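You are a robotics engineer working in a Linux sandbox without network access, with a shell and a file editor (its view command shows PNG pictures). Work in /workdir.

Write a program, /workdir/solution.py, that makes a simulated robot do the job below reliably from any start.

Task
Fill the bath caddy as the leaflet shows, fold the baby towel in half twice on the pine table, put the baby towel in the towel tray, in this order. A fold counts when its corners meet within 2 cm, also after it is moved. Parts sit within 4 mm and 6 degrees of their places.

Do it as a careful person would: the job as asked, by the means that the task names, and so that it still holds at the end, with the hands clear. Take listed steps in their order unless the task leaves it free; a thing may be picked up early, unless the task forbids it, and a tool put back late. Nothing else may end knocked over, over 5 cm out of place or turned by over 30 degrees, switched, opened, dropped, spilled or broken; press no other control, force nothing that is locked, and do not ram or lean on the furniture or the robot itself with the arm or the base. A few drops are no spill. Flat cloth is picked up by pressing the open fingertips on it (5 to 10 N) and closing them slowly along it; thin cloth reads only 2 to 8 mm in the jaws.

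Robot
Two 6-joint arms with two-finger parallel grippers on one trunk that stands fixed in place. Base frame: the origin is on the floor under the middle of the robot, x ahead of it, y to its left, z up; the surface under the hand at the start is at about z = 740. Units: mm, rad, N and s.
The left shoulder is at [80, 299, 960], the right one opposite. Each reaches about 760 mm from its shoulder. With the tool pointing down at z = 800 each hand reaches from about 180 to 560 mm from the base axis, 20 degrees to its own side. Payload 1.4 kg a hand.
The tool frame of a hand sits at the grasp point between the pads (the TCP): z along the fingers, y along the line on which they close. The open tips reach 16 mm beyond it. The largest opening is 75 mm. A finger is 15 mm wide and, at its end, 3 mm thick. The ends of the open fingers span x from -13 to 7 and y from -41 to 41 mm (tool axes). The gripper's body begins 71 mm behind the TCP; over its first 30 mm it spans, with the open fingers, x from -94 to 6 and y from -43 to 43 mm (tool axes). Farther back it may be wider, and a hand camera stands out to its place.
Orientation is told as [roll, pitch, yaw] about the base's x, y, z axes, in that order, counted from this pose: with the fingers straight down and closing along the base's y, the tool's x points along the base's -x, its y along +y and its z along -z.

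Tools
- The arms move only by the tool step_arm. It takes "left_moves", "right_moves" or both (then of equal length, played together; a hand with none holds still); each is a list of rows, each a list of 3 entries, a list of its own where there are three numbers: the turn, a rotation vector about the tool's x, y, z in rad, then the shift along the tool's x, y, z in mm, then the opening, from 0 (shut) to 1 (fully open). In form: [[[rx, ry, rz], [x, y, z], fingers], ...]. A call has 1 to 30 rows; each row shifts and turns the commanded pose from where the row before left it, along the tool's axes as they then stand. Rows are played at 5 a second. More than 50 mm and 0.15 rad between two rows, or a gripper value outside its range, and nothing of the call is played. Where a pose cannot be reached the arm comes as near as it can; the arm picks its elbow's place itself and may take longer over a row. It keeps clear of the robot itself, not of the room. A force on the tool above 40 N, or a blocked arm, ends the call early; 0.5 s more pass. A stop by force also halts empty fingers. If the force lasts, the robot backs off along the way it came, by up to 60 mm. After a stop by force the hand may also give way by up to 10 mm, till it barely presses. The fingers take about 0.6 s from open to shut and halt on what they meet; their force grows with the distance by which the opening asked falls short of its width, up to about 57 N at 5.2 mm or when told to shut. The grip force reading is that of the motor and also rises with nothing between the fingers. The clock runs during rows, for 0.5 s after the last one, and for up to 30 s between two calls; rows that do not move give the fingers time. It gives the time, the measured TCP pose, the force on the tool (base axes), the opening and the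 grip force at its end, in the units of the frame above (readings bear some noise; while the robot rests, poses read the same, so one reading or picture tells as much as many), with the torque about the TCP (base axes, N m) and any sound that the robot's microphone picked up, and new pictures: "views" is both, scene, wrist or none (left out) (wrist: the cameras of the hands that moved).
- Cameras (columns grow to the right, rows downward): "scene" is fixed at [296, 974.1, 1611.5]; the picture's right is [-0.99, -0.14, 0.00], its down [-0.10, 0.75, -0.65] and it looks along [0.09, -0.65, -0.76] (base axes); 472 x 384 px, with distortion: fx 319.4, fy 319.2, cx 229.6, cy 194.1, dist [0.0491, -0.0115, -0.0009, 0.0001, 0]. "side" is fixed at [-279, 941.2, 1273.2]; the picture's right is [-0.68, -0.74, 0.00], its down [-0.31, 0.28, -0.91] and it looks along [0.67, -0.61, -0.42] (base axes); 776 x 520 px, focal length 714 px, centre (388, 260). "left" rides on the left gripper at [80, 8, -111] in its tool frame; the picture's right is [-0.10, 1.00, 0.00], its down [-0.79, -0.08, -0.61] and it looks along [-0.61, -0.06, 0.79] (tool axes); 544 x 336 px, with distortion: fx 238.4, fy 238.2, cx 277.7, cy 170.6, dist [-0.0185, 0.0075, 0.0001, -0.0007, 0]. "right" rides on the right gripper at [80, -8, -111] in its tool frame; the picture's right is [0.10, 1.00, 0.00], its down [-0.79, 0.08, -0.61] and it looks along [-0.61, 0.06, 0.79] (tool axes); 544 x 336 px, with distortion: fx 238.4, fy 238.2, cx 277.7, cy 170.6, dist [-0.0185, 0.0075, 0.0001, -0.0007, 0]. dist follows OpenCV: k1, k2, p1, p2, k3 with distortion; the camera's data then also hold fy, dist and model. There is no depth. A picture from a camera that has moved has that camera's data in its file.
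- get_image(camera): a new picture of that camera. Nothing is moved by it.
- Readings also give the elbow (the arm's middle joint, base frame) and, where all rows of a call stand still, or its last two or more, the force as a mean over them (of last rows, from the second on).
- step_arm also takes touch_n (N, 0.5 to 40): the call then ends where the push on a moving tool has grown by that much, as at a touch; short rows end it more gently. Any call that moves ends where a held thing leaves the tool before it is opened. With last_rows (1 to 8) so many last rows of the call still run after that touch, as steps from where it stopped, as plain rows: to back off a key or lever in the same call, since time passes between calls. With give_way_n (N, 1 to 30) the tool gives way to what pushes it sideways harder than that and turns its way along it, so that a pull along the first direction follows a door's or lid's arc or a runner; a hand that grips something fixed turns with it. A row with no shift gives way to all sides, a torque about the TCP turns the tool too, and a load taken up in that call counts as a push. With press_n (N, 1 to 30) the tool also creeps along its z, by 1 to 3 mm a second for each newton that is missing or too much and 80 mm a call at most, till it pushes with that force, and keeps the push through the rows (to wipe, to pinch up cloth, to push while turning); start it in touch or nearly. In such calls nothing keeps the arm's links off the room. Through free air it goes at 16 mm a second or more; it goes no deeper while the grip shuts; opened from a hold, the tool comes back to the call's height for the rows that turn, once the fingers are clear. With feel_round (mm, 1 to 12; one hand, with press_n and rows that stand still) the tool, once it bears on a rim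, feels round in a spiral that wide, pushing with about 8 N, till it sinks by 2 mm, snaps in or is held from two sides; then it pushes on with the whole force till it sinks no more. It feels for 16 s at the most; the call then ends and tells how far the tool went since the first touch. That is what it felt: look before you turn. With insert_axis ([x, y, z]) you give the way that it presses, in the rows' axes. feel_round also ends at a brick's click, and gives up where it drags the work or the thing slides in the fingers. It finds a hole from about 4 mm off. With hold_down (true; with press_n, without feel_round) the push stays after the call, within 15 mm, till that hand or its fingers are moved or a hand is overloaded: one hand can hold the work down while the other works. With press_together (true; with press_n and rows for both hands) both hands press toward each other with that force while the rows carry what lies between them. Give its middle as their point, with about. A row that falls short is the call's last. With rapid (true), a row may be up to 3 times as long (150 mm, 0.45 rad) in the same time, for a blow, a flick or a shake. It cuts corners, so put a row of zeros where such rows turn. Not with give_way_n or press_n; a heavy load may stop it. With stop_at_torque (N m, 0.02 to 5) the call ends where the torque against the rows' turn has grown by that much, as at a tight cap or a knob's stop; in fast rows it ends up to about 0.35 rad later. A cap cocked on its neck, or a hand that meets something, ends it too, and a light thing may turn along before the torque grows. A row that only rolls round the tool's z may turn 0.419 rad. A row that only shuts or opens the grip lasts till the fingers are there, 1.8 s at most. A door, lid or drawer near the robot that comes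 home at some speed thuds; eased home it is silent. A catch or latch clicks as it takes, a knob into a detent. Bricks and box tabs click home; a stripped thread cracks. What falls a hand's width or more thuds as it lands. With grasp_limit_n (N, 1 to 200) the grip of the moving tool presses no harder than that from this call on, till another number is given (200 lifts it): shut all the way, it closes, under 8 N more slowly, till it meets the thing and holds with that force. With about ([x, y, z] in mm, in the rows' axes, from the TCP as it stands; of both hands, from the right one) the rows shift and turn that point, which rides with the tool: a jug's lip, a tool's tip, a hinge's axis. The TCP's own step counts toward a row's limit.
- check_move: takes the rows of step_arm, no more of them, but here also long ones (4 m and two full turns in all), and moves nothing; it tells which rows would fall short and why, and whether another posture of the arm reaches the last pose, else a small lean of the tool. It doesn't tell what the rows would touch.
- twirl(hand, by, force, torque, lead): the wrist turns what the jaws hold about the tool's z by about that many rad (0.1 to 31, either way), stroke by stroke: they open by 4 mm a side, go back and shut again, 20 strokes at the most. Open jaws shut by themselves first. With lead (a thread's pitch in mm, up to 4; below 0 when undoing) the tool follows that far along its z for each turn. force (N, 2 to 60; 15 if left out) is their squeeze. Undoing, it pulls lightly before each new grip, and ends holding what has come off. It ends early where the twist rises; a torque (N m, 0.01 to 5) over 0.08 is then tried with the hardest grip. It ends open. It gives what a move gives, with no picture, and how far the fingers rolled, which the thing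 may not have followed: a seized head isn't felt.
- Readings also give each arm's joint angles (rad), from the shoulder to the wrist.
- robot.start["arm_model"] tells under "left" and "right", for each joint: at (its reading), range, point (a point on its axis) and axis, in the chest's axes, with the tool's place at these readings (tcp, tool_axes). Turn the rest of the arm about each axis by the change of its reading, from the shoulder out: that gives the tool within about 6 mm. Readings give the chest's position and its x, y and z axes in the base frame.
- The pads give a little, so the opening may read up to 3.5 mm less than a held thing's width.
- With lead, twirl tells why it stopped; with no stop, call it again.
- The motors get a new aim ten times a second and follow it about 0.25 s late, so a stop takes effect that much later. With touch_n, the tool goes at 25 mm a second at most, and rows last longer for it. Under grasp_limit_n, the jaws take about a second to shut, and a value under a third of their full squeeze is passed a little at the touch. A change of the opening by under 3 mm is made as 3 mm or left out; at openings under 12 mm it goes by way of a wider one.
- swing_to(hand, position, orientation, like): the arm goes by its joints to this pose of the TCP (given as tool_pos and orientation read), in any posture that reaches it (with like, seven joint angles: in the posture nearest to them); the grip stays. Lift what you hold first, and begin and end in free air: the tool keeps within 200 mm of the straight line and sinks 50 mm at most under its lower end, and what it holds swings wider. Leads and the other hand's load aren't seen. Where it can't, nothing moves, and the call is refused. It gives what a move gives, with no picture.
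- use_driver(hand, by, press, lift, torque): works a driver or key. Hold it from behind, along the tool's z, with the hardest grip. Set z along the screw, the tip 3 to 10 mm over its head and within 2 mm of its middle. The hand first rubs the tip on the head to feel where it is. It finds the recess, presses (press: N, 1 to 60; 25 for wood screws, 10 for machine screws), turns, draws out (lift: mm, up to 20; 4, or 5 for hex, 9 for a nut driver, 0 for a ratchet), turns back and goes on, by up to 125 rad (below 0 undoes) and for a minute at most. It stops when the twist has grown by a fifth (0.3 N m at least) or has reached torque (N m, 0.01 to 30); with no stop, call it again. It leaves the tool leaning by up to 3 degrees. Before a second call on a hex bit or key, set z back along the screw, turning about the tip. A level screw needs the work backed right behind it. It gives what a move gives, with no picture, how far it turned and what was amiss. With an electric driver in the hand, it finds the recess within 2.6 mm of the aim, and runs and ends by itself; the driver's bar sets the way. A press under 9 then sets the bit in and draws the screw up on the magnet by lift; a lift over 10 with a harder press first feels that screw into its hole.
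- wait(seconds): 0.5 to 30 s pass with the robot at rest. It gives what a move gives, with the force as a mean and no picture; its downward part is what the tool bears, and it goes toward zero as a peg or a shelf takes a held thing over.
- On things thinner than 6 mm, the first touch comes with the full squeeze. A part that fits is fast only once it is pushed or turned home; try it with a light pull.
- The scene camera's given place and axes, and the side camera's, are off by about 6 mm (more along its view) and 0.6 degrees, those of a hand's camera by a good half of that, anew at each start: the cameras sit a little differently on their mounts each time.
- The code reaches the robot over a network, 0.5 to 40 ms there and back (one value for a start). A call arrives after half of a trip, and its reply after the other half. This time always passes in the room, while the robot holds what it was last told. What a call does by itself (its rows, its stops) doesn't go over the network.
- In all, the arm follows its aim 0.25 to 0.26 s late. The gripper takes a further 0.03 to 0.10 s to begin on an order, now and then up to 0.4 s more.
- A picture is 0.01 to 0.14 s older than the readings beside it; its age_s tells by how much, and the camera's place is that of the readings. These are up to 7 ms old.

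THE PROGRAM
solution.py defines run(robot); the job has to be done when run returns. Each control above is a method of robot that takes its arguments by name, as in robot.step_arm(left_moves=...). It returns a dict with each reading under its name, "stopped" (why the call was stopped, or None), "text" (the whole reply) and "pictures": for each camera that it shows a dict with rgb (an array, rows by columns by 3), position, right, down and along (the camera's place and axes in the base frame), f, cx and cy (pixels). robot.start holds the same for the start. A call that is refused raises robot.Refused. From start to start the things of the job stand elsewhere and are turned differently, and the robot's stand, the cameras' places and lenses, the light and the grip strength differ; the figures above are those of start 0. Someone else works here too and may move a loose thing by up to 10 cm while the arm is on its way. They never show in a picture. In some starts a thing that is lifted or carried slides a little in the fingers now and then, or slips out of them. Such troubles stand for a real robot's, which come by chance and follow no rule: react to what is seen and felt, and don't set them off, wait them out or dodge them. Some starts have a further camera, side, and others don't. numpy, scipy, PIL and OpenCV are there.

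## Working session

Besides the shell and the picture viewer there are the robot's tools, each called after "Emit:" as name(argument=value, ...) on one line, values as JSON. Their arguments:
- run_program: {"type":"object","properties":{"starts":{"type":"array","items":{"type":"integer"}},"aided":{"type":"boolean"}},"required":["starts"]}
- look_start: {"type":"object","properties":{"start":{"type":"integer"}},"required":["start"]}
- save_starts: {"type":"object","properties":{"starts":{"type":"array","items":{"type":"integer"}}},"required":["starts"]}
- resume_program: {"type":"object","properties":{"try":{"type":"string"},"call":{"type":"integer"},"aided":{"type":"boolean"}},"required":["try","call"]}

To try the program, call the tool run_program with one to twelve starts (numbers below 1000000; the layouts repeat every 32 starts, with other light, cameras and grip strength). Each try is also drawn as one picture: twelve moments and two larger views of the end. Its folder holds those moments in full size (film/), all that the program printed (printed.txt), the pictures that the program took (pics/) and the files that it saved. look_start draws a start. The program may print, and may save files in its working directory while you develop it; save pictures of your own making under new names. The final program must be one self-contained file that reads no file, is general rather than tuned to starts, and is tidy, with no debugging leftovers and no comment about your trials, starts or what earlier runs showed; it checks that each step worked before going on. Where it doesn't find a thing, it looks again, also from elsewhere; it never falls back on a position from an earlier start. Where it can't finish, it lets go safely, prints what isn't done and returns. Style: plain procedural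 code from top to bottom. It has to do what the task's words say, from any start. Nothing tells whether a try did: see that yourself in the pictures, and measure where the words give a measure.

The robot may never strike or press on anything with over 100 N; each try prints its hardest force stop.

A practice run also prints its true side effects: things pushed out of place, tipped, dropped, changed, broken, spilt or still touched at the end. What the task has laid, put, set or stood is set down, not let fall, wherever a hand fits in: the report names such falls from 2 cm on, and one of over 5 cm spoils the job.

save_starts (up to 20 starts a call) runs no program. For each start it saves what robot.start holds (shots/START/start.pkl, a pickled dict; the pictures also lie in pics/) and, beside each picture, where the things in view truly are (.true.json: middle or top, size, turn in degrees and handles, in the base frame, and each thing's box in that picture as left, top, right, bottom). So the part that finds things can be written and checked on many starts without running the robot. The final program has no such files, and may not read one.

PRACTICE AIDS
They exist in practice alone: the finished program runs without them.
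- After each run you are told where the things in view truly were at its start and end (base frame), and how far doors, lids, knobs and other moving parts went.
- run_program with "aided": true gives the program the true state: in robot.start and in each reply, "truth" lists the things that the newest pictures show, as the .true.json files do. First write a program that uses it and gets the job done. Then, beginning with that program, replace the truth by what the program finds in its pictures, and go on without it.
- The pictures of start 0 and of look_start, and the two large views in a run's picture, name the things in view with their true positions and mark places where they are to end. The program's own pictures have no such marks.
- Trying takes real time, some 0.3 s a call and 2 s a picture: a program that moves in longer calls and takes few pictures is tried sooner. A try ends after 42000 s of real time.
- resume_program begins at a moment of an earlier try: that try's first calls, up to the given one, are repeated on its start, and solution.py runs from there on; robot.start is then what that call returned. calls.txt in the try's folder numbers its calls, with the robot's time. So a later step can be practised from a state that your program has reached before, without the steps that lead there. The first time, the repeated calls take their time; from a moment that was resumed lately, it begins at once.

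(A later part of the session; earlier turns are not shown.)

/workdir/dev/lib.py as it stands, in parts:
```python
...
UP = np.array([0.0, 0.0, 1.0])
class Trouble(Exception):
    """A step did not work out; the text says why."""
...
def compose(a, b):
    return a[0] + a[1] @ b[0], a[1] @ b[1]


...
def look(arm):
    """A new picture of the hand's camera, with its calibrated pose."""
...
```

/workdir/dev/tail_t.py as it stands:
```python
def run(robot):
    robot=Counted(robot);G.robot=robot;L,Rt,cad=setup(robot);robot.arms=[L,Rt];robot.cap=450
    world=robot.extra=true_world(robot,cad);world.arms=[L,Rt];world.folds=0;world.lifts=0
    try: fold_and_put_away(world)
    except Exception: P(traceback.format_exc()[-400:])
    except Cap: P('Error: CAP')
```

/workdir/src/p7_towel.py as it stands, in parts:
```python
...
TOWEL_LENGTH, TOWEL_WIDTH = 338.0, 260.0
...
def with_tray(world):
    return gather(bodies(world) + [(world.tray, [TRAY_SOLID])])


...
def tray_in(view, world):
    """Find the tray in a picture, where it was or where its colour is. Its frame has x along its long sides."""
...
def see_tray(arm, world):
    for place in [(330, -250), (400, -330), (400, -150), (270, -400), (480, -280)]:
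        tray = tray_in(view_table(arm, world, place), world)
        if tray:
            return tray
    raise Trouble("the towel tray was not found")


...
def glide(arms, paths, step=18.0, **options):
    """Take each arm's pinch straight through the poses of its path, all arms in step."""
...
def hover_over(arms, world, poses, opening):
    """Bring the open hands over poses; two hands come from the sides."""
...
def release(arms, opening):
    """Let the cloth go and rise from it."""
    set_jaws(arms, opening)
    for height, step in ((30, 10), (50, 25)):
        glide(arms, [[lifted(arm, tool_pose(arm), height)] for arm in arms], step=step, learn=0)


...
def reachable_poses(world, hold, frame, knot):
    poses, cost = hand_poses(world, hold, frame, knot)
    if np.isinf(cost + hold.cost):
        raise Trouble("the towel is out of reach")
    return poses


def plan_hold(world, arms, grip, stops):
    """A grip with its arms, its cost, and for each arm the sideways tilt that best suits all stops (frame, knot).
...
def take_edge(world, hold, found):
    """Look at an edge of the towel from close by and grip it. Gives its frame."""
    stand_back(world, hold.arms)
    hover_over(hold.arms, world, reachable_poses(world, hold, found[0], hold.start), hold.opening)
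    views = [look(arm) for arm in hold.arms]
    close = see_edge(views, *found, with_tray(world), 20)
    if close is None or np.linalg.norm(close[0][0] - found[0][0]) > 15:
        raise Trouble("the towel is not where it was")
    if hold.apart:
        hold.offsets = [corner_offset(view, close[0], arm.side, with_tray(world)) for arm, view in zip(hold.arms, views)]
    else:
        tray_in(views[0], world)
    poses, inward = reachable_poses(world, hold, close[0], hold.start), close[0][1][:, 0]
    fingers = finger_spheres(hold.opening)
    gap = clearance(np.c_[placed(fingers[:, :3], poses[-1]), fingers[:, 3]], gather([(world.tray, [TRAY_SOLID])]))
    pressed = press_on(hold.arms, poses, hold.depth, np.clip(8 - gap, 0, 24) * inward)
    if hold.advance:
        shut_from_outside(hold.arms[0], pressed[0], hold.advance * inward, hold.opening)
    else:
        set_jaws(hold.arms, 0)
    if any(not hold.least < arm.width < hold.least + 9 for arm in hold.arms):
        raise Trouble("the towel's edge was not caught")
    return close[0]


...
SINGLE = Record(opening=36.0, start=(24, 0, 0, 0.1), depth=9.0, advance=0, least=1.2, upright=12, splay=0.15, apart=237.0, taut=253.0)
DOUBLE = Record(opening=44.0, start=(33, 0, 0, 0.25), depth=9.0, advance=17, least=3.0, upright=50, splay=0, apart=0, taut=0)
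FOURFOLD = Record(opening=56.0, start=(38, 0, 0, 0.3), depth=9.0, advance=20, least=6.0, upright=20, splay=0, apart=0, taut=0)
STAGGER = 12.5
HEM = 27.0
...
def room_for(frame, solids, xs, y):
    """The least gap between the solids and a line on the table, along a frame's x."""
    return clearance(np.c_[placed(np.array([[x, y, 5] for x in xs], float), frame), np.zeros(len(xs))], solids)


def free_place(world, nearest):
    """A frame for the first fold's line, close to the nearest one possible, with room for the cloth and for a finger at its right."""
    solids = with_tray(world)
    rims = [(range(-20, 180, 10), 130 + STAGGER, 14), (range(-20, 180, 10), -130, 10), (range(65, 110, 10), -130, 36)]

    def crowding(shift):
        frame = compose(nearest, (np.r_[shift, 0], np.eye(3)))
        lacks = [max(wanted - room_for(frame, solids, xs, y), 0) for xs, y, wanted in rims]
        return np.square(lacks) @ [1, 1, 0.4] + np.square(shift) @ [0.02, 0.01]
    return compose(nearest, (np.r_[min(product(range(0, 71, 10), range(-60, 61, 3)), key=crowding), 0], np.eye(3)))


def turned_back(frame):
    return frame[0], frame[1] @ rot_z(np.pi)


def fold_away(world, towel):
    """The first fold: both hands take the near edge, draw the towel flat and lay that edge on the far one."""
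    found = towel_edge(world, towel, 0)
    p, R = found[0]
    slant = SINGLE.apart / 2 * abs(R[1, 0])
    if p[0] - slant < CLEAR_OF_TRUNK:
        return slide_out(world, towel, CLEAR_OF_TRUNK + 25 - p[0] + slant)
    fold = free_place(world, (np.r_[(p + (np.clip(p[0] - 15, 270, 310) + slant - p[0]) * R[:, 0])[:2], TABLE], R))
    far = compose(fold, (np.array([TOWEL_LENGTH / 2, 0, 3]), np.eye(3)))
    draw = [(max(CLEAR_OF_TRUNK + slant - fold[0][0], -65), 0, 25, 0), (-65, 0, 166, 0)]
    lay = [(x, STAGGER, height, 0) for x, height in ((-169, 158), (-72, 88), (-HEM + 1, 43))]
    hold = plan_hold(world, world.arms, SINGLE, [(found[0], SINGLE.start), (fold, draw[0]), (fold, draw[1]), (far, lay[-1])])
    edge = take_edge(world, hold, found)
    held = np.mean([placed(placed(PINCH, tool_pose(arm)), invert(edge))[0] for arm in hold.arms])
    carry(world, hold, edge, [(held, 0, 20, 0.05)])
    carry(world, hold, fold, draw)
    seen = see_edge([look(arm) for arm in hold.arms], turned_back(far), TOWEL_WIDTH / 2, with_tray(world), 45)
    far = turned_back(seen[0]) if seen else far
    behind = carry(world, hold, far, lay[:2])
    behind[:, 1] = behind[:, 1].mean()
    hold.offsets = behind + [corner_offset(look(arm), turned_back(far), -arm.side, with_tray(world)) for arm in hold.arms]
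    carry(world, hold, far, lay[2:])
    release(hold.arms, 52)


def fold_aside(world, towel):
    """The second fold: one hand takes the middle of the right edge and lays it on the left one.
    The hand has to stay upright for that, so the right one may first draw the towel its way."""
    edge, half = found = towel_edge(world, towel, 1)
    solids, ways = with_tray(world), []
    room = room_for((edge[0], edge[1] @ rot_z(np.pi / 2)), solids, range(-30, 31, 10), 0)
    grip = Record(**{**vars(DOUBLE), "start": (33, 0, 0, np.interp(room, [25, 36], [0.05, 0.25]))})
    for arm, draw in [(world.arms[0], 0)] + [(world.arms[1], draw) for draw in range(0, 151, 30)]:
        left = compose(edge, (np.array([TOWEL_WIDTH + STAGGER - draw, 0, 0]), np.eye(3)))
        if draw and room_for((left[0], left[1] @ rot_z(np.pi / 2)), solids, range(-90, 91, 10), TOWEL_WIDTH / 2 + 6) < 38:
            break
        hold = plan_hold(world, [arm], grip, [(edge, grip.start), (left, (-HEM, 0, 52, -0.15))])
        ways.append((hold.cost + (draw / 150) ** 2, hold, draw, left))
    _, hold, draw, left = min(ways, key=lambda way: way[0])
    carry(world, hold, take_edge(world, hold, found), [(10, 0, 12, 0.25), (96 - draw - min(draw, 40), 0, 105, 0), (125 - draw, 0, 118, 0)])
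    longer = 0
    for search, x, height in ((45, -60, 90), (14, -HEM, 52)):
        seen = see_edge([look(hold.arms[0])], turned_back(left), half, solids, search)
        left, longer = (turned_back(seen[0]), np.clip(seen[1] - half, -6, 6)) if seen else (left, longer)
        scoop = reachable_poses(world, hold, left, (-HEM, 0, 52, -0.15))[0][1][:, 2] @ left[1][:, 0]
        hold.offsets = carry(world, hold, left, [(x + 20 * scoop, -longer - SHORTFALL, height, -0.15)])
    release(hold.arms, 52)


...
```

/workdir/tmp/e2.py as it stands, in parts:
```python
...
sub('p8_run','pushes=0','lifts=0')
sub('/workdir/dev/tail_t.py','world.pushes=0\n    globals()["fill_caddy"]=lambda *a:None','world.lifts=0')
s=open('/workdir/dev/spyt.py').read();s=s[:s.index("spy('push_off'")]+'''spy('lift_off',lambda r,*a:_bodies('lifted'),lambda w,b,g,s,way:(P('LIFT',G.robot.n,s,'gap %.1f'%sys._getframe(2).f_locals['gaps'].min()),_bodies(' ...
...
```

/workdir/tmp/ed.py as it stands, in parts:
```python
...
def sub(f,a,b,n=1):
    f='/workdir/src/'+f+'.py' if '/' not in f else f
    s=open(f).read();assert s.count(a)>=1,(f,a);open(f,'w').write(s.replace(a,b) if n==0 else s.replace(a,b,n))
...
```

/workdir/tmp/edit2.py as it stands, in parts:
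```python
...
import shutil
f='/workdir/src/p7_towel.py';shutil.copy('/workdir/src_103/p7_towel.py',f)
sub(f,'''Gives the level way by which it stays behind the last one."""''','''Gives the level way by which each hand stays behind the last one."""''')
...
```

```bash
cd /workdir/tmp && python3 r1.py 104 | cut -c4- | head -12; sed -n '/STAGE 1/,/STAGE 2/p' ../runs/104_start8/log.txt | grep "EDGE\|CARRY" | tr -s ' ' | sed 's/array//g' | cut -c1-150
```

```text
_10  l w4.2 a-0.05 s0.25 d0 t-14 m(-2 2 0) L1(3 -8) L2(-2 0) pre3(-2 -7 38) pre4(-7 -18 40) L3(-1 2) L4(-4 -10)
_31  l w4.0 a-0.15 s0.25 d0 t-13 m(-2 2 -1) L1(4 -6) L2(-1 -1) pre3(-7 -1 29) pre4(-10 -17 41) L3(-3 1) L4(-7 -12)
4_0  r w4.1 a-0.05 s0.25 d120 t-4 m(4 1 0) L1(4 -5) L2(0 2) pre3(6 -9 39) pre4(4 -19 46) L3(9 1) L4(8 -7)
4_2  r w6.3 a-0.05 s0.25 d120 t-4 m(3 -1 2) L1(10 -3) L2(3 6) pre3(12 -10 38) pre4(8 -20 44) L3(13 -3) L4(11 -13)
4_8  r w5.3 a-0.10 s0.25 d120 t20 m(0 -2 0) L1(7 -10) L2(0 -1) pre3(5 -7 46) pre4(-4 -15 52) L3(5 9) L4(0 1)
4_9  r w5.1 a-0.05 s0.25 d120 t-9 m(0 0 0) L1(0 -3) L2(0 0) pre3(-1 -2 31) pre4(-2 -15 33) L3(0 1) L4(-1 -13)
_14  r w4.6 a-0.05 s0.10 d90 t4 m(1 0 0) L1(-1 -1) L2(0 1) pre3(-5 -21 67) pre4(-18 -29 60) L3(0 17) L4(-12 0)
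_17  r w5.6 a0.00 s0.25 d90 t-5 m(0 -2 0) L1(3 0) L2(-1 0) pre3(-8 3 25) pre4(-6 -19 45) L3(5 2) L4(-1 -15)
_19  r w5.2 a-0.10 s0.19 d120 t4 m(0 -4 0) L1(4 -6) L2(0 0) pre3(7 -15 56) pre4(-20 -65 59) L3(10 4) L4(-9 -10)
_20  r w4.0 a0.00 s0.25 d60 t-10 m(-1 0 -1) L1(7 -10) L2(0 0) pre3(5 -13 40) pre4(0 -24 43) L3(5 -1) L4(1 -13)
_23  r w7.3 a-0.05 s0.05 d90 t-4 m(0 -1 -1) L1(9 -8) L2(4 2) pre3(0 -5 64) pre4(-20 -60 47) L3(6 20) L4(-7 18)
_27  r w4.1 a-0.05 s0.25 d120 t-5 m(0 1 0) L1(12 -9) L2(3 0) pre3(7 -6 37) pre4(2 -22 48) L3(8 1) L4(5 -10)
 EDGE 130 [416.2 -23.9] yaw 5.0 half 84.0 moved [4.3 0.4] true [(1, 4, -84), (2, -8, -81)]
 EDGE 136 [415.7 -27.4] yaw 3.4 half 84.0 moved [-3.4 0.8] true [(1, 10, -85), (2, -3, -82)]
 CARRY 141 [('r', 5.1, ([-1.2, 1.7, 1.9]), ([10. , 0.6]))]
 EDGE 144 [396.9 125.7] yaw 4.6 half 83.9 moved [ 0.7 -6.1] true [(0, 2, 84), (3, 10, 92)]
 CARRY 145 [('r', 5.1, ([ 2.9, -0.4, 1.3]), ([ 8.8, 15.6]))]
 EDGE 148 None
 CARRY 149 [('r', 5.3, ([ 0.4, -2.4, -0.7]), ([ 8.4, 20.5]))]
```

```bash
cd /workdir/tmp && cat > edit1.py <<'E'
from ed import *
f='/workdir/src/p7_towel.py'
sub(f,"DOUBLE = Record(opening=44.0, start=(33, 0, 0, 0.25), depth=9.0, advance=17,","DOUBLE = Record(opening=44.0, start=(34, 0, 0, 0.4), depth=9.0, advance=17,")
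sub(f,"STAGGER = ","OPEN_TIPS = Record(opening=70.0, upright=20, splay=0, apart=0, taut=0)\nFINGER_ROOM = 50.0\nSTAGGER = ")
sub(f,"(range(65, 110, 10), -130, 36)]","(range(65, 110, 10), -130, FINGER_ROOM)]")
sub(f,"np.square(lacks) @ [1, 1, 0.4]","np.square(lacks) @ [1, 1, 0.15]")
sub(f,'''def fold_away(world, towel):''','''def ease_tray_aside(world, distance):
    """Make room beside the towel: the fingertips draw the tray a little to the right by its wall."""
    arm, world.eased = world.arms[1], True
    frame = turned_back(see_tray(arm, world))
    stops = [(frame, (0, y, 21, 0)) for y in (60, 84 + distance, 70 + distance)]
    hold = plan_hold(world, [arm], OPEN_TIPS, stops)
    poses = [reachable_poses(world, hold, *stop)[0] for stop in stops]
    hover_over([arm], world, poses[:1], hold.opening)
    seen = tray_in(look(arm), world)
    if seen and np.linalg.norm(seen[0] - frame[0]) > 10:
        world.eased = False
        raise Trouble("the tray is not where it was")
    glide([arm], [poses], step=8, learn=0)
    release([arm], hold.opening)
    see_tray(arm, world)


def fold_away(world, towel):''')
sub(f,'''    far = compose(fold, (np.array([TOWEL_LENGTH / 2, 0, 3])''','''    room = room_for(fold, with_tray(world), range(65, 110, 10), -130)
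    if room < FINGER_ROOM - 3 and not world.eased:
        return ease_tray_aside(world, min(FINGER_ROOM + 20 - room, 32))
    far = compose(fold, (np.array([TOWEL_LENGTH / 2, 0, 3])''')
sub(f,"(33, 0, 0, np.interp(room, [25, 36], [0.05, 0.25]))","(34, 0, 0, np.interp(room, [22, 38], [0.1, 0.4]))")
sub(f,"[(10, 0, 12, 0.25), (96","[(22, 0, 16, 0.35), (96")
sub(f,"hold.advance * inward, hold.opening)","hold.advance * (inward - 0.2 * UP), hold.opening)")
sub('/workdir/src/p8_run.py',"lifts=0","eased=False")
sub('/workdir/dev/tail_t.py',"world.lifts=0","world.eased=False")
E
python3 edit1.py; cd ..; grep -n "lifts" dev/tail_all.py src/*.py; dev/build.sh dev/common.py dev/spy.py dev/spyt.py dev/tail_t.py
```

```text
built; undefined: ['RESUME']
```

Emit:
run_program(starts=[2,8,14,16,17,19,23,25], aided=true)

```text
start 2: the program ran to its end; ended at 353 s after 243 calls; force stops 0; side effects: none; picture: runs/107_start2/film.png
truly, at the start (base frame, mm): bath caddy middle [464.0, 318.0, 760.0], turned -92.0 degrees; bath foam bottle middle [516.0, 555.0, 802.0], turned -66.0 degrees; shampoo bottle middle [469.0, 700.0, 799.0], turned 146.0 degrees; body milk bottle middle [608.0, 455.0, 794.0], turned -162.0 degrees; massage oil bottle middle [320.0, 694.0, 789.0], turned 178.0 degrees; caddy divider middle [361.0, 597.0, 769.0], turned -87.0 degrees; caddy divider middle [364.0, 545.0, 769.0], turned -87.0 degrees; baby soap middle [285.0, 625.0, 752.0], turned -90.0 degrees; cream jar middle [309.0, 470.0, 763.0], turned -91.0 degrees; little duck middle [300.0, 370.0, 764.0], turned 152.0 degrees; baby hairbrush middle [275.0, 222.0, 805.0], turned -104.0 degrees; bath thermometer middle [336.0, 210.0, 797.0], turned -104.0 degrees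; baby towel middle [433.0, 31.0, 745.0], its own corners [[263.0, 159.0, 743.0], [266.0, -101.0, 743.0], [602.0, -75.0, 743.0], [602.0, 152.0, 743.0]], 94% lying open; pine table top [595.0, 200.0, 740.0], turned -90.0 degrees; towel tray top [483.0, -239.0, 744.0], turned -100.0 degrees; slotted block middle [363.0, 571.0, 750.0], turned -87.0 degrees
truly, at the end (base frame, mm): bath caddy middle [464.0, 318.0, 760.0], turned -92.0 degrees; bath foam bottle middle [516.0, 555.0, 802.0], turned -66.0 degrees; shampoo bottle middle [469.0, 700.0, 799.0], turned 146.0 degrees; body milk bottle middle [608.0, 455.0, 794.0], turned -162.0 degrees; massage oil bottle middle [320.0, 694.0, 789.0], turned 178.0 degrees; caddy divider middle [361.0, 597.0, 769.0], turned -87.0 degrees; caddy divider middle [364.0, 545.0, 769.0], turned -87.0 degrees; baby soap middle [285.0, 625.0, 752.0], turned -90.0 degrees; cream jar middle [309.0, 470.0, 763.0], turned -91.0 degrees; little duck middle [300.0, 370.0, 764.0], turned 152.0 degrees; baby hairbrush middle [275.0, 222.0, 805.0], turned -104.0 degrees; bath thermometer middle [336.0, 210.0, 797.0], turned -104.0 degrees; baby towel middle [483.0, -247.0, 756.0], its own corners [[564.0, -189.0, 752.0], [557.0, -187.0, 758.0], [556.0, -196.0, 774.0], [570.0, -191.0, 747.0]], 27% lying open; pine table top [595.0, 200.0, 740.0], turned -90.0 degrees; towel tray top [480.0, -262.0, 744.0], turned -100.0 degrees; towel tray middle [480.0, -262.0, 754.0], turned -100.0 degrees

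start 8: the program ran to its end; ended at 362 s after 248 calls; force stops 0; side effects: none; picture: runs/107_start8/film.png
truly, at the start (base frame, mm): bath caddy middle [609.0, 425.0, 760.0], turned -110.0 degrees; bath foam bottle middle [429.0, 813.0, 802.0], turned -140.0 degrees; shampoo bottle middle [636.0, 680.0, 799.0], turned -35.0 degrees; body milk bottle middle [454.0, 548.0, 794.0], turned 171.0 degrees; massage oil bottle middle [529.0, 692.0, 789.0], turned -123.0 degrees; caddy divider middle [377.0, 646.0, 769.0], turned -93.0 degrees; caddy divider middle [374.0, 594.0, 769.0], turned -93.0 degrees; baby soap middle [436.0, 396.0, 752.0], turned -131.0 degrees; cream jar middle [512.0, 810.0, 763.0], turned 98.0 degrees; little duck middle [370.0, 494.0, 764.0], turned 167.0 degrees; baby hairbrush middle [387.0, 281.0, 805.0], turned -73.0 degrees; bath thermometer middle [446.0, 302.0, 797.0], turned -73.0 degrees; baby towel middle [490.0, 90.0, 745.0], its own corners [[313.0, 207.0, 743.0], [332.0, -51.0, 743.0], [665.0, -5.0, 743.0], [651.0, 220.0, 743.0]], 96% lying open; pine table top [695.0, 250.0, 740.0], turned -90.0 degrees; towel tray top [477.0, -176.0, 744.0], turned -101.0 degrees; slotted block middle [376.0, 620.0, 750.0], turned -93.0 degrees
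truly, at the end (base frame, mm): bath caddy middle [609.0, 425.0, 760.0], turned -110.0 degrees; bath foam bottle middle [429.0, 813.0, 802.0], turned -140.0 degrees; shampoo bottle middle [636.0, 680.0, 799.0], turned -35.0 degrees; body milk bottle middle [454.0, 548.0, 794.0], turned 171.0 degrees; massage oil bottle middle [529.0, 692.0, 789.0], turned -123.0 degrees; caddy divider middle [377.0, 646.0, 769.0], turned -93.0 degrees; caddy divider middle [374.0, 594.0, 769.0], turned -93.0 degrees; baby soap middle [436.0, 396.0, 752.0], turned -131.0 degrees; cream jar middle [512.0, 810.0, 763.0], turned 98.0 degrees; little duck middle [370.0, 494.0, 764.0], turned 167.0 degrees; baby hairbrush middle [387.0, 281.0, 805.0], turned -73.0 degrees; bath thermometer middle [446.0, 302.0, 797.0], turned -73.0 degrees; baby towel middle [473.0, -180.0, 756.0], its own corners [[547.0, -117.0, 754.0], [551.0, -117.0, 760.0], [552.0, -128.0, 764.0], [555.0, -122.0, 747.0]], 27% lying open; pine table top [695.0, 250.0, 740.0], turned -90.0 degrees; towel tray top [474.0, -193.0, 744.0], turned -100.0 degrees; towel tray middle [474.0, -193.0, 754.0], turned -100.0 degrees

start 14: the program ran to its end; ended at 350 s after 245 calls; force stops 1, the hardest at 42 N; side effects: none; picture: runs/107_start14/film.png
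truly, at the start (base frame, mm): bath caddy middle [459.0, 358.0, 760.0], turned -90.0 degrees; bath foam bottle middle [450.0, 593.0, 802.0], turned -7.0 degrees; shampoo bottle middle [599.0, 280.0, 799.0], turned -53.0 degrees; body milk bottle middle [704.0, 597.0, 794.0], turned -14.0 degrees; massage oil bottle middle [530.0, 577.0, 789.0], turned 54.0 degrees; caddy divider middle [353.0, 660.0, 769.0], turned -70.0 degrees; caddy divider middle [371.0, 611.0, 769.0], turned -70.0 degrees; baby soap middle [262.0, 690.0, 752.0], turned -71.0 degrees; cream jar middle [367.0, 543.0, 763.0], turned -175.0 degrees; little duck middle [263.0, 345.0, 764.0], turned -36.0 degrees; baby hairbrush middle [252.0, 247.0, 805.0], turned -108.0 degrees; bath thermometer middle [312.0, 230.0, 797.0], turned -108.0 degrees; baby towel middle [408.0, 41.0, 745.0], its own corners [[239.0, 170.0, 743.0], [240.0, -89.0, 743.0], [576.0, -66.0, 743.0], [578.0, 160.0, 743.0]], 96% lying open; pine table top [595.0, 200.0, 740.0], turned -90.0 degrees; towel tray top [365.0, -214.0, 744.0], turned -97.0 degrees; slotted block middle [362.0, 636.0, 750.0], turned -70.0 degrees
truly, at the end (base frame, mm): bath caddy middle [459.0, 358.0, 760.0], turned -90.0 degrees; bath foam bottle middle [450.0, 593.0, 802.0], turned -7.0 degrees; shampoo bottle middle [599.0, 280.0, 799.0], turned -53.0 degrees; body milk bottle middle [704.0, 597.0, 794.0], turned -14.0 degrees; massage oil bottle middle [530.0, 577.0, 789.0], turned 54.0 degrees; caddy divider middle [353.0, 660.0, 769.0], turned -70.0 degrees; caddy divider middle [371.0, 611.0, 769.0], turned -70.0 degrees; baby soap middle [262.0, 690.0, 752.0], turned -71.0 degrees; cream jar middle [367.0, 543.0, 763.0], turned -175.0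 degrees; little duck middle [263.0, 345.0, 764.0], turned -36.0 degrees; baby hairbrush middle [252.0, 247.0, 805.0], turned -108.0 degrees; bath thermometer middle [312.0, 230.0, 797.0], turned -108.0 degrees; baby towel middle [363.0, -219.0, 756.0], its own corners [[439.0, -159.0, 753.0], [438.0, -157.0, 759.0], [444.0, -173.0, 769.0], [445.0, -160.0, 747.0]], 27% lying open; pine table top [595.0, 200.0, 740.0], turned -90.0 degrees; towel tray top [363.0, -236.0, 744.0], turned -98.0 degrees; towel tray middle [363.0, -236.0, 754.0], turned -98.0 degrees
While pressing on the towel: stopped in row 5 (right hand): the force on the tool passed its limit at 42 N (the readings are from after the stop); the commanded pose is now the measured one

start 16: the program ran to its end; ended at 393 s after 271 calls; force stops 0; side effects: none; picture: runs/107_start16/film.png
truly, at the start (base frame, mm): bath caddy middle [459.0, 358.0, 760.0], turned -90.0 degrees; bath foam bottle middle [621.0, 452.0, 802.0], turned 52.0 degrees; shampoo bottle middle [592.0, 746.0, 799.0], turned 73.0 degrees; body milk bottle middle [487.0, 626.0, 794.0], turned -32.0 degrees; massage oil bottle middle [596.0, 293.0, 789.0], turned 146.0 degrees; caddy divider middle [256.0, 553.0, 769.0], turned -95.0 degrees; caddy divider middle [252.0, 501.0, 769.0], turned -95.0 degrees; baby soap middle [403.0, 670.0, 752.0], turned -67.0 degrees; cream jar middle [277.0, 382.0, 763.0], turned -47.0 degrees; little duck middle [257.0, 289.0, 764.0], turned -164.0 degrees; baby hairbrush middle [251.0, 212.0, 805.0], turned -97.0 degrees; bath thermometer middle [313.0, 208.0, 797.0], turned -97.0 degrees; baby towel middle [385.0, 44.0, 745.0], its own corners [[207.0, 161.0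, 743.0], [227.0, -98.0, 743.0], [560.0, -51.0, 743.0], [546.0, 175.0, 743.0]], 96% lying open; pine table top [595.0, 200.0, 740.0], turned -90.0 degrees; towel tray top [419.0, -216.0, 744.0], turned -92.0 degrees; brush block middle [282.0, 212.0, 756.0], turned -97.0 degrees
truly, at the end (base frame, mm): bath caddy middle [459.0, 358.0, 760.0], turned -90.0 degrees; bath foam bottle middle [621.0, 452.0, 802.0], turned 52.0 degrees; shampoo bottle middle [592.0, 746.0, 799.0], turned 73.0 degrees; body milk bottle middle [487.0, 626.0, 794.0], turned -32.0 degrees; massage oil bottle middle [596.0, 293.0, 789.0], turned 146.0 degrees; caddy divider middle [256.0, 553.0, 769.0], turned -95.0 degrees; caddy divider middle [252.0, 501.0, 769.0], turned -95.0 degrees; baby soap middle [403.0, 670.0, 752.0], turned -67.0 degrees; cream jar middle [277.0, 382.0, 763.0], turned -47.0 degrees; little duck middle [257.0, 289.0, 764.0], turned -164.0 degrees; baby hairbrush middle [251.0, 212.0, 805.0], turned -97.0 degrees; bath thermometer middle [313.0, 208.0, 797.0], turned -97.0 degrees; baby towel middle [419.0, -219.0, 756.0], its own corners [[494.0, -155.0, 759.0], [489.0, -152.0, 760.0], [489.0, -163.0, 776.0], [495.0, -155.0, 747.0]], 27% lying open; pine table top [595.0, 200.0, 740.0], turned -90.0 degrees; towel tray top [418.0, -237.0, 744.0], turned -93.0 degrees; towel tray middle [418.0, -237.0, 754.0], turned -93.0 degrees

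start 17: the program ran to its end; ended at 291 s after 209 calls; force stops 0; side effects: none; picture: runs/107_start17/film.png
truly, at the start (base frame, mm): bath caddy middle [519.0, 284.0, 760.0], turned 97.0 degrees; bath foam bottle middle [575.0, 479.0, 802.0], turned -32.0 degrees; shampoo bottle middle [468.0, 512.0, 799.0], turned 53.0 degrees; body milk bottle middle [409.0, 594.0, 794.0], turned 105.0 degrees; massage oil bottle middle [341.0, 575.0, 789.0], turned 155.0 degrees; caddy divider middle [335.0, 464.0, 769.0], turned -91.0 degrees; caddy divider middle [334.0, 412.0, 769.0], turned -91.0 degrees; baby soap middle [256.0, 406.0, 752.0], turned -69.0 degrees; cream jar middle [243.0, 310.0, 763.0], turned -121.0 degrees; little duck middle [371.0, 298.0, 764.0], turned 44.0 degrees; baby hairbrush middle [268.0, 189.0, 805.0], turned -85.0 degrees; bath thermometer middle [330.0, 197.0, 797.0], turned -85.0 degrees; baby towel middle [410.0, 0.0, 745.0], its own corners [[241.0, 128.0, 743.0], [243.0, -131.0, 743.0], [579.0, -106.0, 743.0], [579.0, 119.0, 743.0]], 97% lying open; pine table top [595.0, 150.0, 740.0], turned -90.0 degrees; towel tray top [455.0, -301.0, 744.0], turned -88.0 degrees; brush block middle [299.0, 194.0, 756.0], turned -85.0 degrees
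truly, at the end (base frame, mm): bath caddy middle [519.0, 284.0, 760.0], turned 97.0 degrees; bath foam bottle middle [575.0, 479.0, 802.0], turned -32.0 degrees; shampoo bottle middle [468.0, 512.0, 799.0], turned 53.0 degrees; body milk bottle middle [409.0, 594.0, 794.0], turned 105.0 degrees; massage oil bottle middle [341.0, 575.0, 789.0], turned 155.0 degrees; caddy divider middle [335.0, 464.0, 769.0], turned -91.0 degrees; caddy divider middle [334.0, 412.0, 769.0], turned -91.0 degrees; baby soap middle [256.0, 406.0, 752.0], turned -69.0 degrees; cream jar middle [243.0, 310.0, 763.0], turned -121.0 degrees; little duck middle [371.0, 298.0, 764.0], turned 44.0 degrees; baby hairbrush middle [268.0, 189.0, 805.0], turned -85.0 degrees; bath thermometer middle [330.0, 197.0, 797.0], turned -85.0 degrees; baby towel middle [446.0, -289.0, 756.0], its own corners [[504.0, -211.0, 754.0], [507.0, -210.0, 761.0], [519.0, -226.0, 764.0], [507.0, -212.0, 747.0]], 27% lying open; pine table top [595.0, 150.0, 740.0], turned -90.0 degrees; towel tray top [455.0, -301.0, 744.0], turned -88.0 degrees; towel tray middle [455.0, -301.0, 754.0], turned -88.0 degrees

start 19: the program ran to its end; ended at 345 s after 243 calls; force stops 0; side effects: none; picture: runs/107_start19/film.png
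truly, at the start (base frame, mm): bath caddy middle [559.0, 358.0, 760.0], turned -90.0 degrees; bath foam bottle middle [680.0, 443.0, 802.0], turned -100.0 degrees; shampoo bottle middle [680.0, 542.0, 799.0], turned 16.0 degrees; body milk bottle middle [313.0, 601.0, 794.0], turned -131.0 degrees; massage oil bottle middle [398.0, 331.0, 789.0], turned -97.0 degrees; caddy divider middle [434.0, 567.0, 769.0], turned -96.0 degrees; caddy divider middle [429.0, 516.0, 769.0], turned -96.0 degrees; baby soap middle [534.0, 633.0, 752.0], turned 151.0 degrees; cream jar middle [347.0, 451.0, 763.0], turned -85.0 degrees; little duck middle [551.0, 539.0, 764.0], turned 176.0 degrees; baby hairbrush middle [345.0, 252.0, 805.0], turned -110.0 degrees; bath thermometer middle [405.0, 233.0, 797.0], turned -110.0 degrees; baby towel middle [575.0, 58.0, 745.0], its own corners [[410.0, 192.0, 743.0], [403.0, -67.0, 743.0], [740.0, -54.0, 743.0], [748.0, 172.0, 743.0]], 95% lying open; pine table top [695.0, 200.0, 740.0], turned -90.0 degrees; towel tray top [543.0, -216.0, 744.0], turned -103.0 degrees; brush block middle [376.0, 244.0, 756.0], turned -110.0 degrees
truly, at the end (base frame, mm): bath caddy middle [559.0, 358.0, 760.0], turned -90.0 degrees; bath foam bottle middle [680.0, 443.0, 802.0], turned -100.0 degrees; shampoo bottle middle [680.0, 542.0, 799.0], turned 16.0 degrees; body milk bottle middle [313.0, 601.0, 794.0], turned -131.0 degrees; massage oil bottle middle [398.0, 331.0, 789.0], turned -97.0 degrees; caddy divider middle [434.0, 567.0, 769.0], turned -96.0 degrees; caddy divider middle [429.0, 516.0, 769.0], turned -96.0 degrees; baby soap middle [534.0, 633.0, 752.0], turned 151.0 degrees; cream jar middle [347.0, 451.0, 763.0], turned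 -85.0 degrees; little duck middle [551.0, 539.0, 764.0], turned 176.0 degrees; baby hairbrush middle [345.0, 252.0, 805.0], turned -110.0 degrees; bath thermometer middle [405.0, 233.0, 797.0], turned -110.0 degrees; baby towel middle [546.0, -204.0, 755.0], its own corners [[626.0, -146.0, 755.0], [625.0, -145.0, 762.0], [624.0, -157.0, 769.0], [631.0, -156.0, 747.0]], 27% lying open; pine table top [695.0, 200.0, 740.0], turned -90.0 degrees; towel tray top [543.0, -216.0, 744.0], turned -103.0 degrees; towel tray middle [543.0, -216.0, 754.0], turned -103.0 degrees

start 23: the program ran to its end; ended at 337 s after 241 calls; force stops 0; side effects: none; picture: runs/107_start23/film.png
truly, at the start (base frame, mm): bath caddy middle [455.0, 316.0, 760.0], turned -90.0 degrees; bath foam bottle middle [570.0, 516.0, 802.0], turned -163.0 degrees; shampoo bottle middle [450.0, 691.0, 799.0], turned 79.0 degrees; body milk bottle middle [580.0, 331.0, 794.0], turned -60.0 degrees; massage oil bottle middle [331.0, 490.0, 789.0], turned 166.0 degrees; caddy divider middle [337.0, 619.0, 769.0], turned -100.0 degrees; caddy divider middle [328.0, 567.0, 769.0], turned -100.0 degrees; baby soap middle [528.0, 684.0, 752.0], turned 104.0 degrees; cream jar middle [269.0, 473.0, 763.0], turned 78.0 degrees; little duck middle [331.0, 347.0, 764.0], turned 6.0 degrees; baby hairbrush middle [253.0, 220.0, 805.0], turned -89.0 degrees; bath thermometer middle [315.0, 224.0, 797.0], turned -89.0 degrees; baby towel middle [449.0, 55.0, 745.0], its own corners [[274.0, 176.0, 743.0], [288.0, -83.0, 743.0], [622.0, -42.0, 743.0], [612.0, 183.0, 743.0]], 96% lying open; pine table top [595.0, 200.0, 740.0], turned -90.0 degrees; towel tray top [462.0, -248.0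, 744.0], turned -109.0 degrees; slotted block middle [333.0, 593.0, 750.0], turned -100.0 degrees
truly, at the end (base frame, mm): bath caddy middle [455.0, 316.0, 760.0], turned -90.0 degrees; bath foam bottle middle [570.0, 516.0, 802.0], turned -163.0 degrees; shampoo bottle middle [450.0, 691.0, 799.0], turned 79.0 degrees; body milk bottle middle [580.0, 331.0, 794.0], turned -60.0 degrees; massage oil bottle middle [331.0, 490.0, 789.0], turned 166.0 degrees; caddy divider middle [337.0, 619.0, 769.0], turned -100.0 degrees; caddy divider middle [328.0, 567.0, 769.0], turned -100.0 degrees; baby soap middle [528.0, 684.0, 752.0], turned 104.0 degrees; cream jar middle [269.0, 473.0, 763.0], turned 78.0 degrees; little duck middle [331.0, 347.0, 764.0], turned 6.0 degrees; baby hairbrush middle [253.0, 220.0, 805.0], turned -89.0 degrees; bath thermometer middle [315.0, 224.0, 797.0], turned -89.0 degrees; baby towel middle [452.0, -256.0, 756.0], its own corners [[537.0, -209.0, 754.0], [536.0, -208.0, 759.0], [539.0, -221.0, 769.0], [542.0, -212.0, 747.0]], 27% lying open; pine table top [595.0, 200.0, 740.0], turned -90.0 degrees; towel tray top [454.0, -273.0, 744.0], turned -109.0 degrees; towel tray middle [454.0, -273.0, 754.0], turned -109.0 degrees

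start 25: the program ran to its end; ended at 397 s after 270 calls; force stops 0; side effects: none; picture: runs/107_start25/film.png
truly, at the start (base frame, mm): bath caddy middle [460.0, 357.0, 760.0], turned -90.0 degrees; bath foam bottle middle [581.0, 558.0, 802.0], turned -120.0 degrees; shampoo bottle middle [576.0, 716.0, 799.0], turned 52.0 degrees; body milk bottle middle [488.0, 585.0, 794.0], turned -94.0 degrees; massage oil bottle middle [309.0, 473.0, 789.0], turned -41.0 degrees; caddy divider middle [315.0, 609.0, 769.0], turned -94.0 degrees; caddy divider middle [312.0, 557.0, 769.0], turned -94.0 degrees; baby soap middle [601.0, 391.0, 752.0], turned 79.0 degrees; cream jar middle [418.0, 559.0, 763.0], turned 146.0 degrees; little duck middle [319.0, 399.0, 764.0], turned 127.0 degrees; baby hairbrush middle [263.0, 208.0, 805.0], turned -88.0 degrees; bath thermometer middle [325.0, 213.0, 797.0], turned -88.0 degrees; baby towel middle [391.0, 52.0, 745.0], its own corners [[223.0, 182.0, 743.0], [222.0, -77.0, 743.0], [558.0, -57.0, 743.0], [562.0, 170.0, 743.0]], 96% lying open; pine table top [595.0, 200.0, 740.0], turned -90.0 degrees; towel tray top [354.0, -211.0, 744.0], turned -96.0 degrees; brush block middle [294.0, 212.0, 756.0], turned -88.0 degrees
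truly, at the end (base frame, mm): bath caddy middle [460.0, 357.0, 760.0], turned -90.0 degrees; bath foam bottle middle [581.0, 558.0, 802.0], turned -120.0 degrees; shampoo bottle middle [576.0, 716.0, 799.0], turned 52.0 degrees; body milk bottle middle [488.0, 585.0, 794.0], turned -94.0 degrees; massage oil bottle middle [309.0, 473.0, 789.0], turned -41.0 degrees; caddy divider middle [315.0, 609.0, 769.0], turned -94.0 degrees; caddy divider middle [312.0, 557.0, 769.0], turned -94.0 degrees; baby soap middle [601.0, 391.0, 752.0], turned 79.0 degrees; cream jar middle [418.0, 559.0, 763.0], turned 146.0 degrees; little duck middle [319.0, 399.0, 764.0], turned 127.0 degrees; baby hairbrush middle [263.0, 208.0, 805.0], turned -88.0 degrees; bath thermometer middle [325.0, 213.0, 797.0], turned -88.0 degrees; baby towel middle [356.0, -214.0, 755.0], its own corners [[441.0, -157.0, 753.0], [441.0, -156.0, 758.0], [441.0, -177.0, 768.0], [433.0, -157.0, 747.0]], 27% lying open; pine table top [595.0, 200.0, 740.0], turned -90.0 degrees; towel tray top [353.0, -235.0, 744.0], turned -96.0 degrees; towel tray middle [353.0, -235.0, 754.0], turned -96.0 degrees
```

```bash
cd /workdir/tmp && python3 ts.py 107; python3 r1.py 107 | cut -c4-
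```

```text
2 L(-8 14)R(11 21) | r5.2 (-6 11)(-14 16)(-25 7) =26 | r8.4 (-7 6)(-14 13)(-14 -4) =19 | j (-6 1)(-14 1)(-13 -8)z27 =15
8 L(-7 12)R(7 21) | r5.3 (-7 10)(-4 11)(-10 4) =13 | r8.8 (-8 7)(-5 9)(-4 -6) =15 | j (-9 4)(-5 4)(-2 -6) =12
14 L(-7 8)R(7 15) | r5.8 (-7 9)(-12 11)(-14 -1) =16 | r8.2 (-5 3)(-7 7)(-4 -12) =19 | j (-6 0)(-7 2)(1 -13) =17
16 L(0 11)R(11 16) | r4.6 (1 11)(-7 13)(-19 4) =21 | r8.6 (-1 6)(-7 12)(-8 -5) =17 | j (-1 0)(-6 3)(-6 -8)z29 =11
17 L(-2 3)R(4 8) | r4.0 (-2 3)(0 4)(-4 -10) =15 | r8.2 (-2 -1)(0 2)(8 -21) =25 | j (-3 1)(0 2)(11 -15) =21
19 L(-5 13)R(9 20) | r5.7 (-5 12)(-7 10)(-22 2) =22 | r7.8 (-5 13)(-7 16)(-6 -2) =18 | j (-5 13)(-7 16)(-6 -2) =18 | j (-6 13)(-8 17)(-7 -2) =18 | j (-7 9)(-8 9)(-7 -3) =13
23 L(-6 13)R(8 21) | r3.8 (-5 10)(-10 9)(-19 5) =19 | r7.8 (-7 7)(-7 9)(-2 -11) =21 | j (-6 1)(-7 2)(0 -9) =13
25 L(7 8)R(13 17) | r3.8 (7 7)(5 5)(-10 -4) =20 | r7.7 (8 4)(8 3)(5 -23) =26 | j (8 1)(8 2)(10 -19) =22
7_2  r w5.2 a-0.05 s0.40 d120 t-4 m(1 -3 2) L1(9 -10) L2(4 0) pre3(-2 -3 36) pre4(-12 -19 48) L3(-4 5) L4(-14 -4)
7_8  r w5.3 a-0.10 s0.40 d150 t15 m(0 -2 0) L1(0 -13) L2(-8 -2) pre3(-4 -6 28) pre4(-11 -13 35) L3(-5 -1) L4(-10 -9)
_14  r w5.8 a-0.05 s0.40 d120 t-4 m(0 -1 0) L1(5 -8) L2(-1 0) pre3(-8 0 23) pre4(-10 -11 33) L3(-5 2) L4(-9 -9)
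_16  r w4.6 a-0.05 s0.40 d120 t0 m(-1 0 -1) L1(3 -9) L2(4 1) pre3(-4 1 23) pre4(-14 -22 49) L3(-3 3) L4(-15 -5)
_17  r w4.0 a0.00 s0.40 d90 t-5 m(0 0 0) L1(2 -1) L2(0 1) pre3(3 -8 38) pre4(-5 -21 45) L3(2 2) L4(-1 -11)
_19  r w5.7 a-0.10 s0.27 d120 t5 m(-3 -2 0) L1(2 -15) L2(-1 -3) pre3(-4 -7 22) pre4(-17 -21 41) L3(-3 -5) L4(-19 -10)
_23  r w3.8 a-0.05 s0.40 d120 t-9 m(1 2 0) L1(6 -11) L2(1 -1) pre3(-4 -5 29) pre4(-13 -17 46) L3(-2 -3) L4(-11 -6)
_25  r w3.8 a-0.05 s0.40 d120 t0 m(1 0 0) L1(-8 -1) L2(-1 5) pre3(-5 0 28) pre4(-17 -16 41) L3(-3 3) L4(-17 -6)
339478767625275 [-153.9    6.8    3.     0.8    1.7] 0.48475116926412715
```

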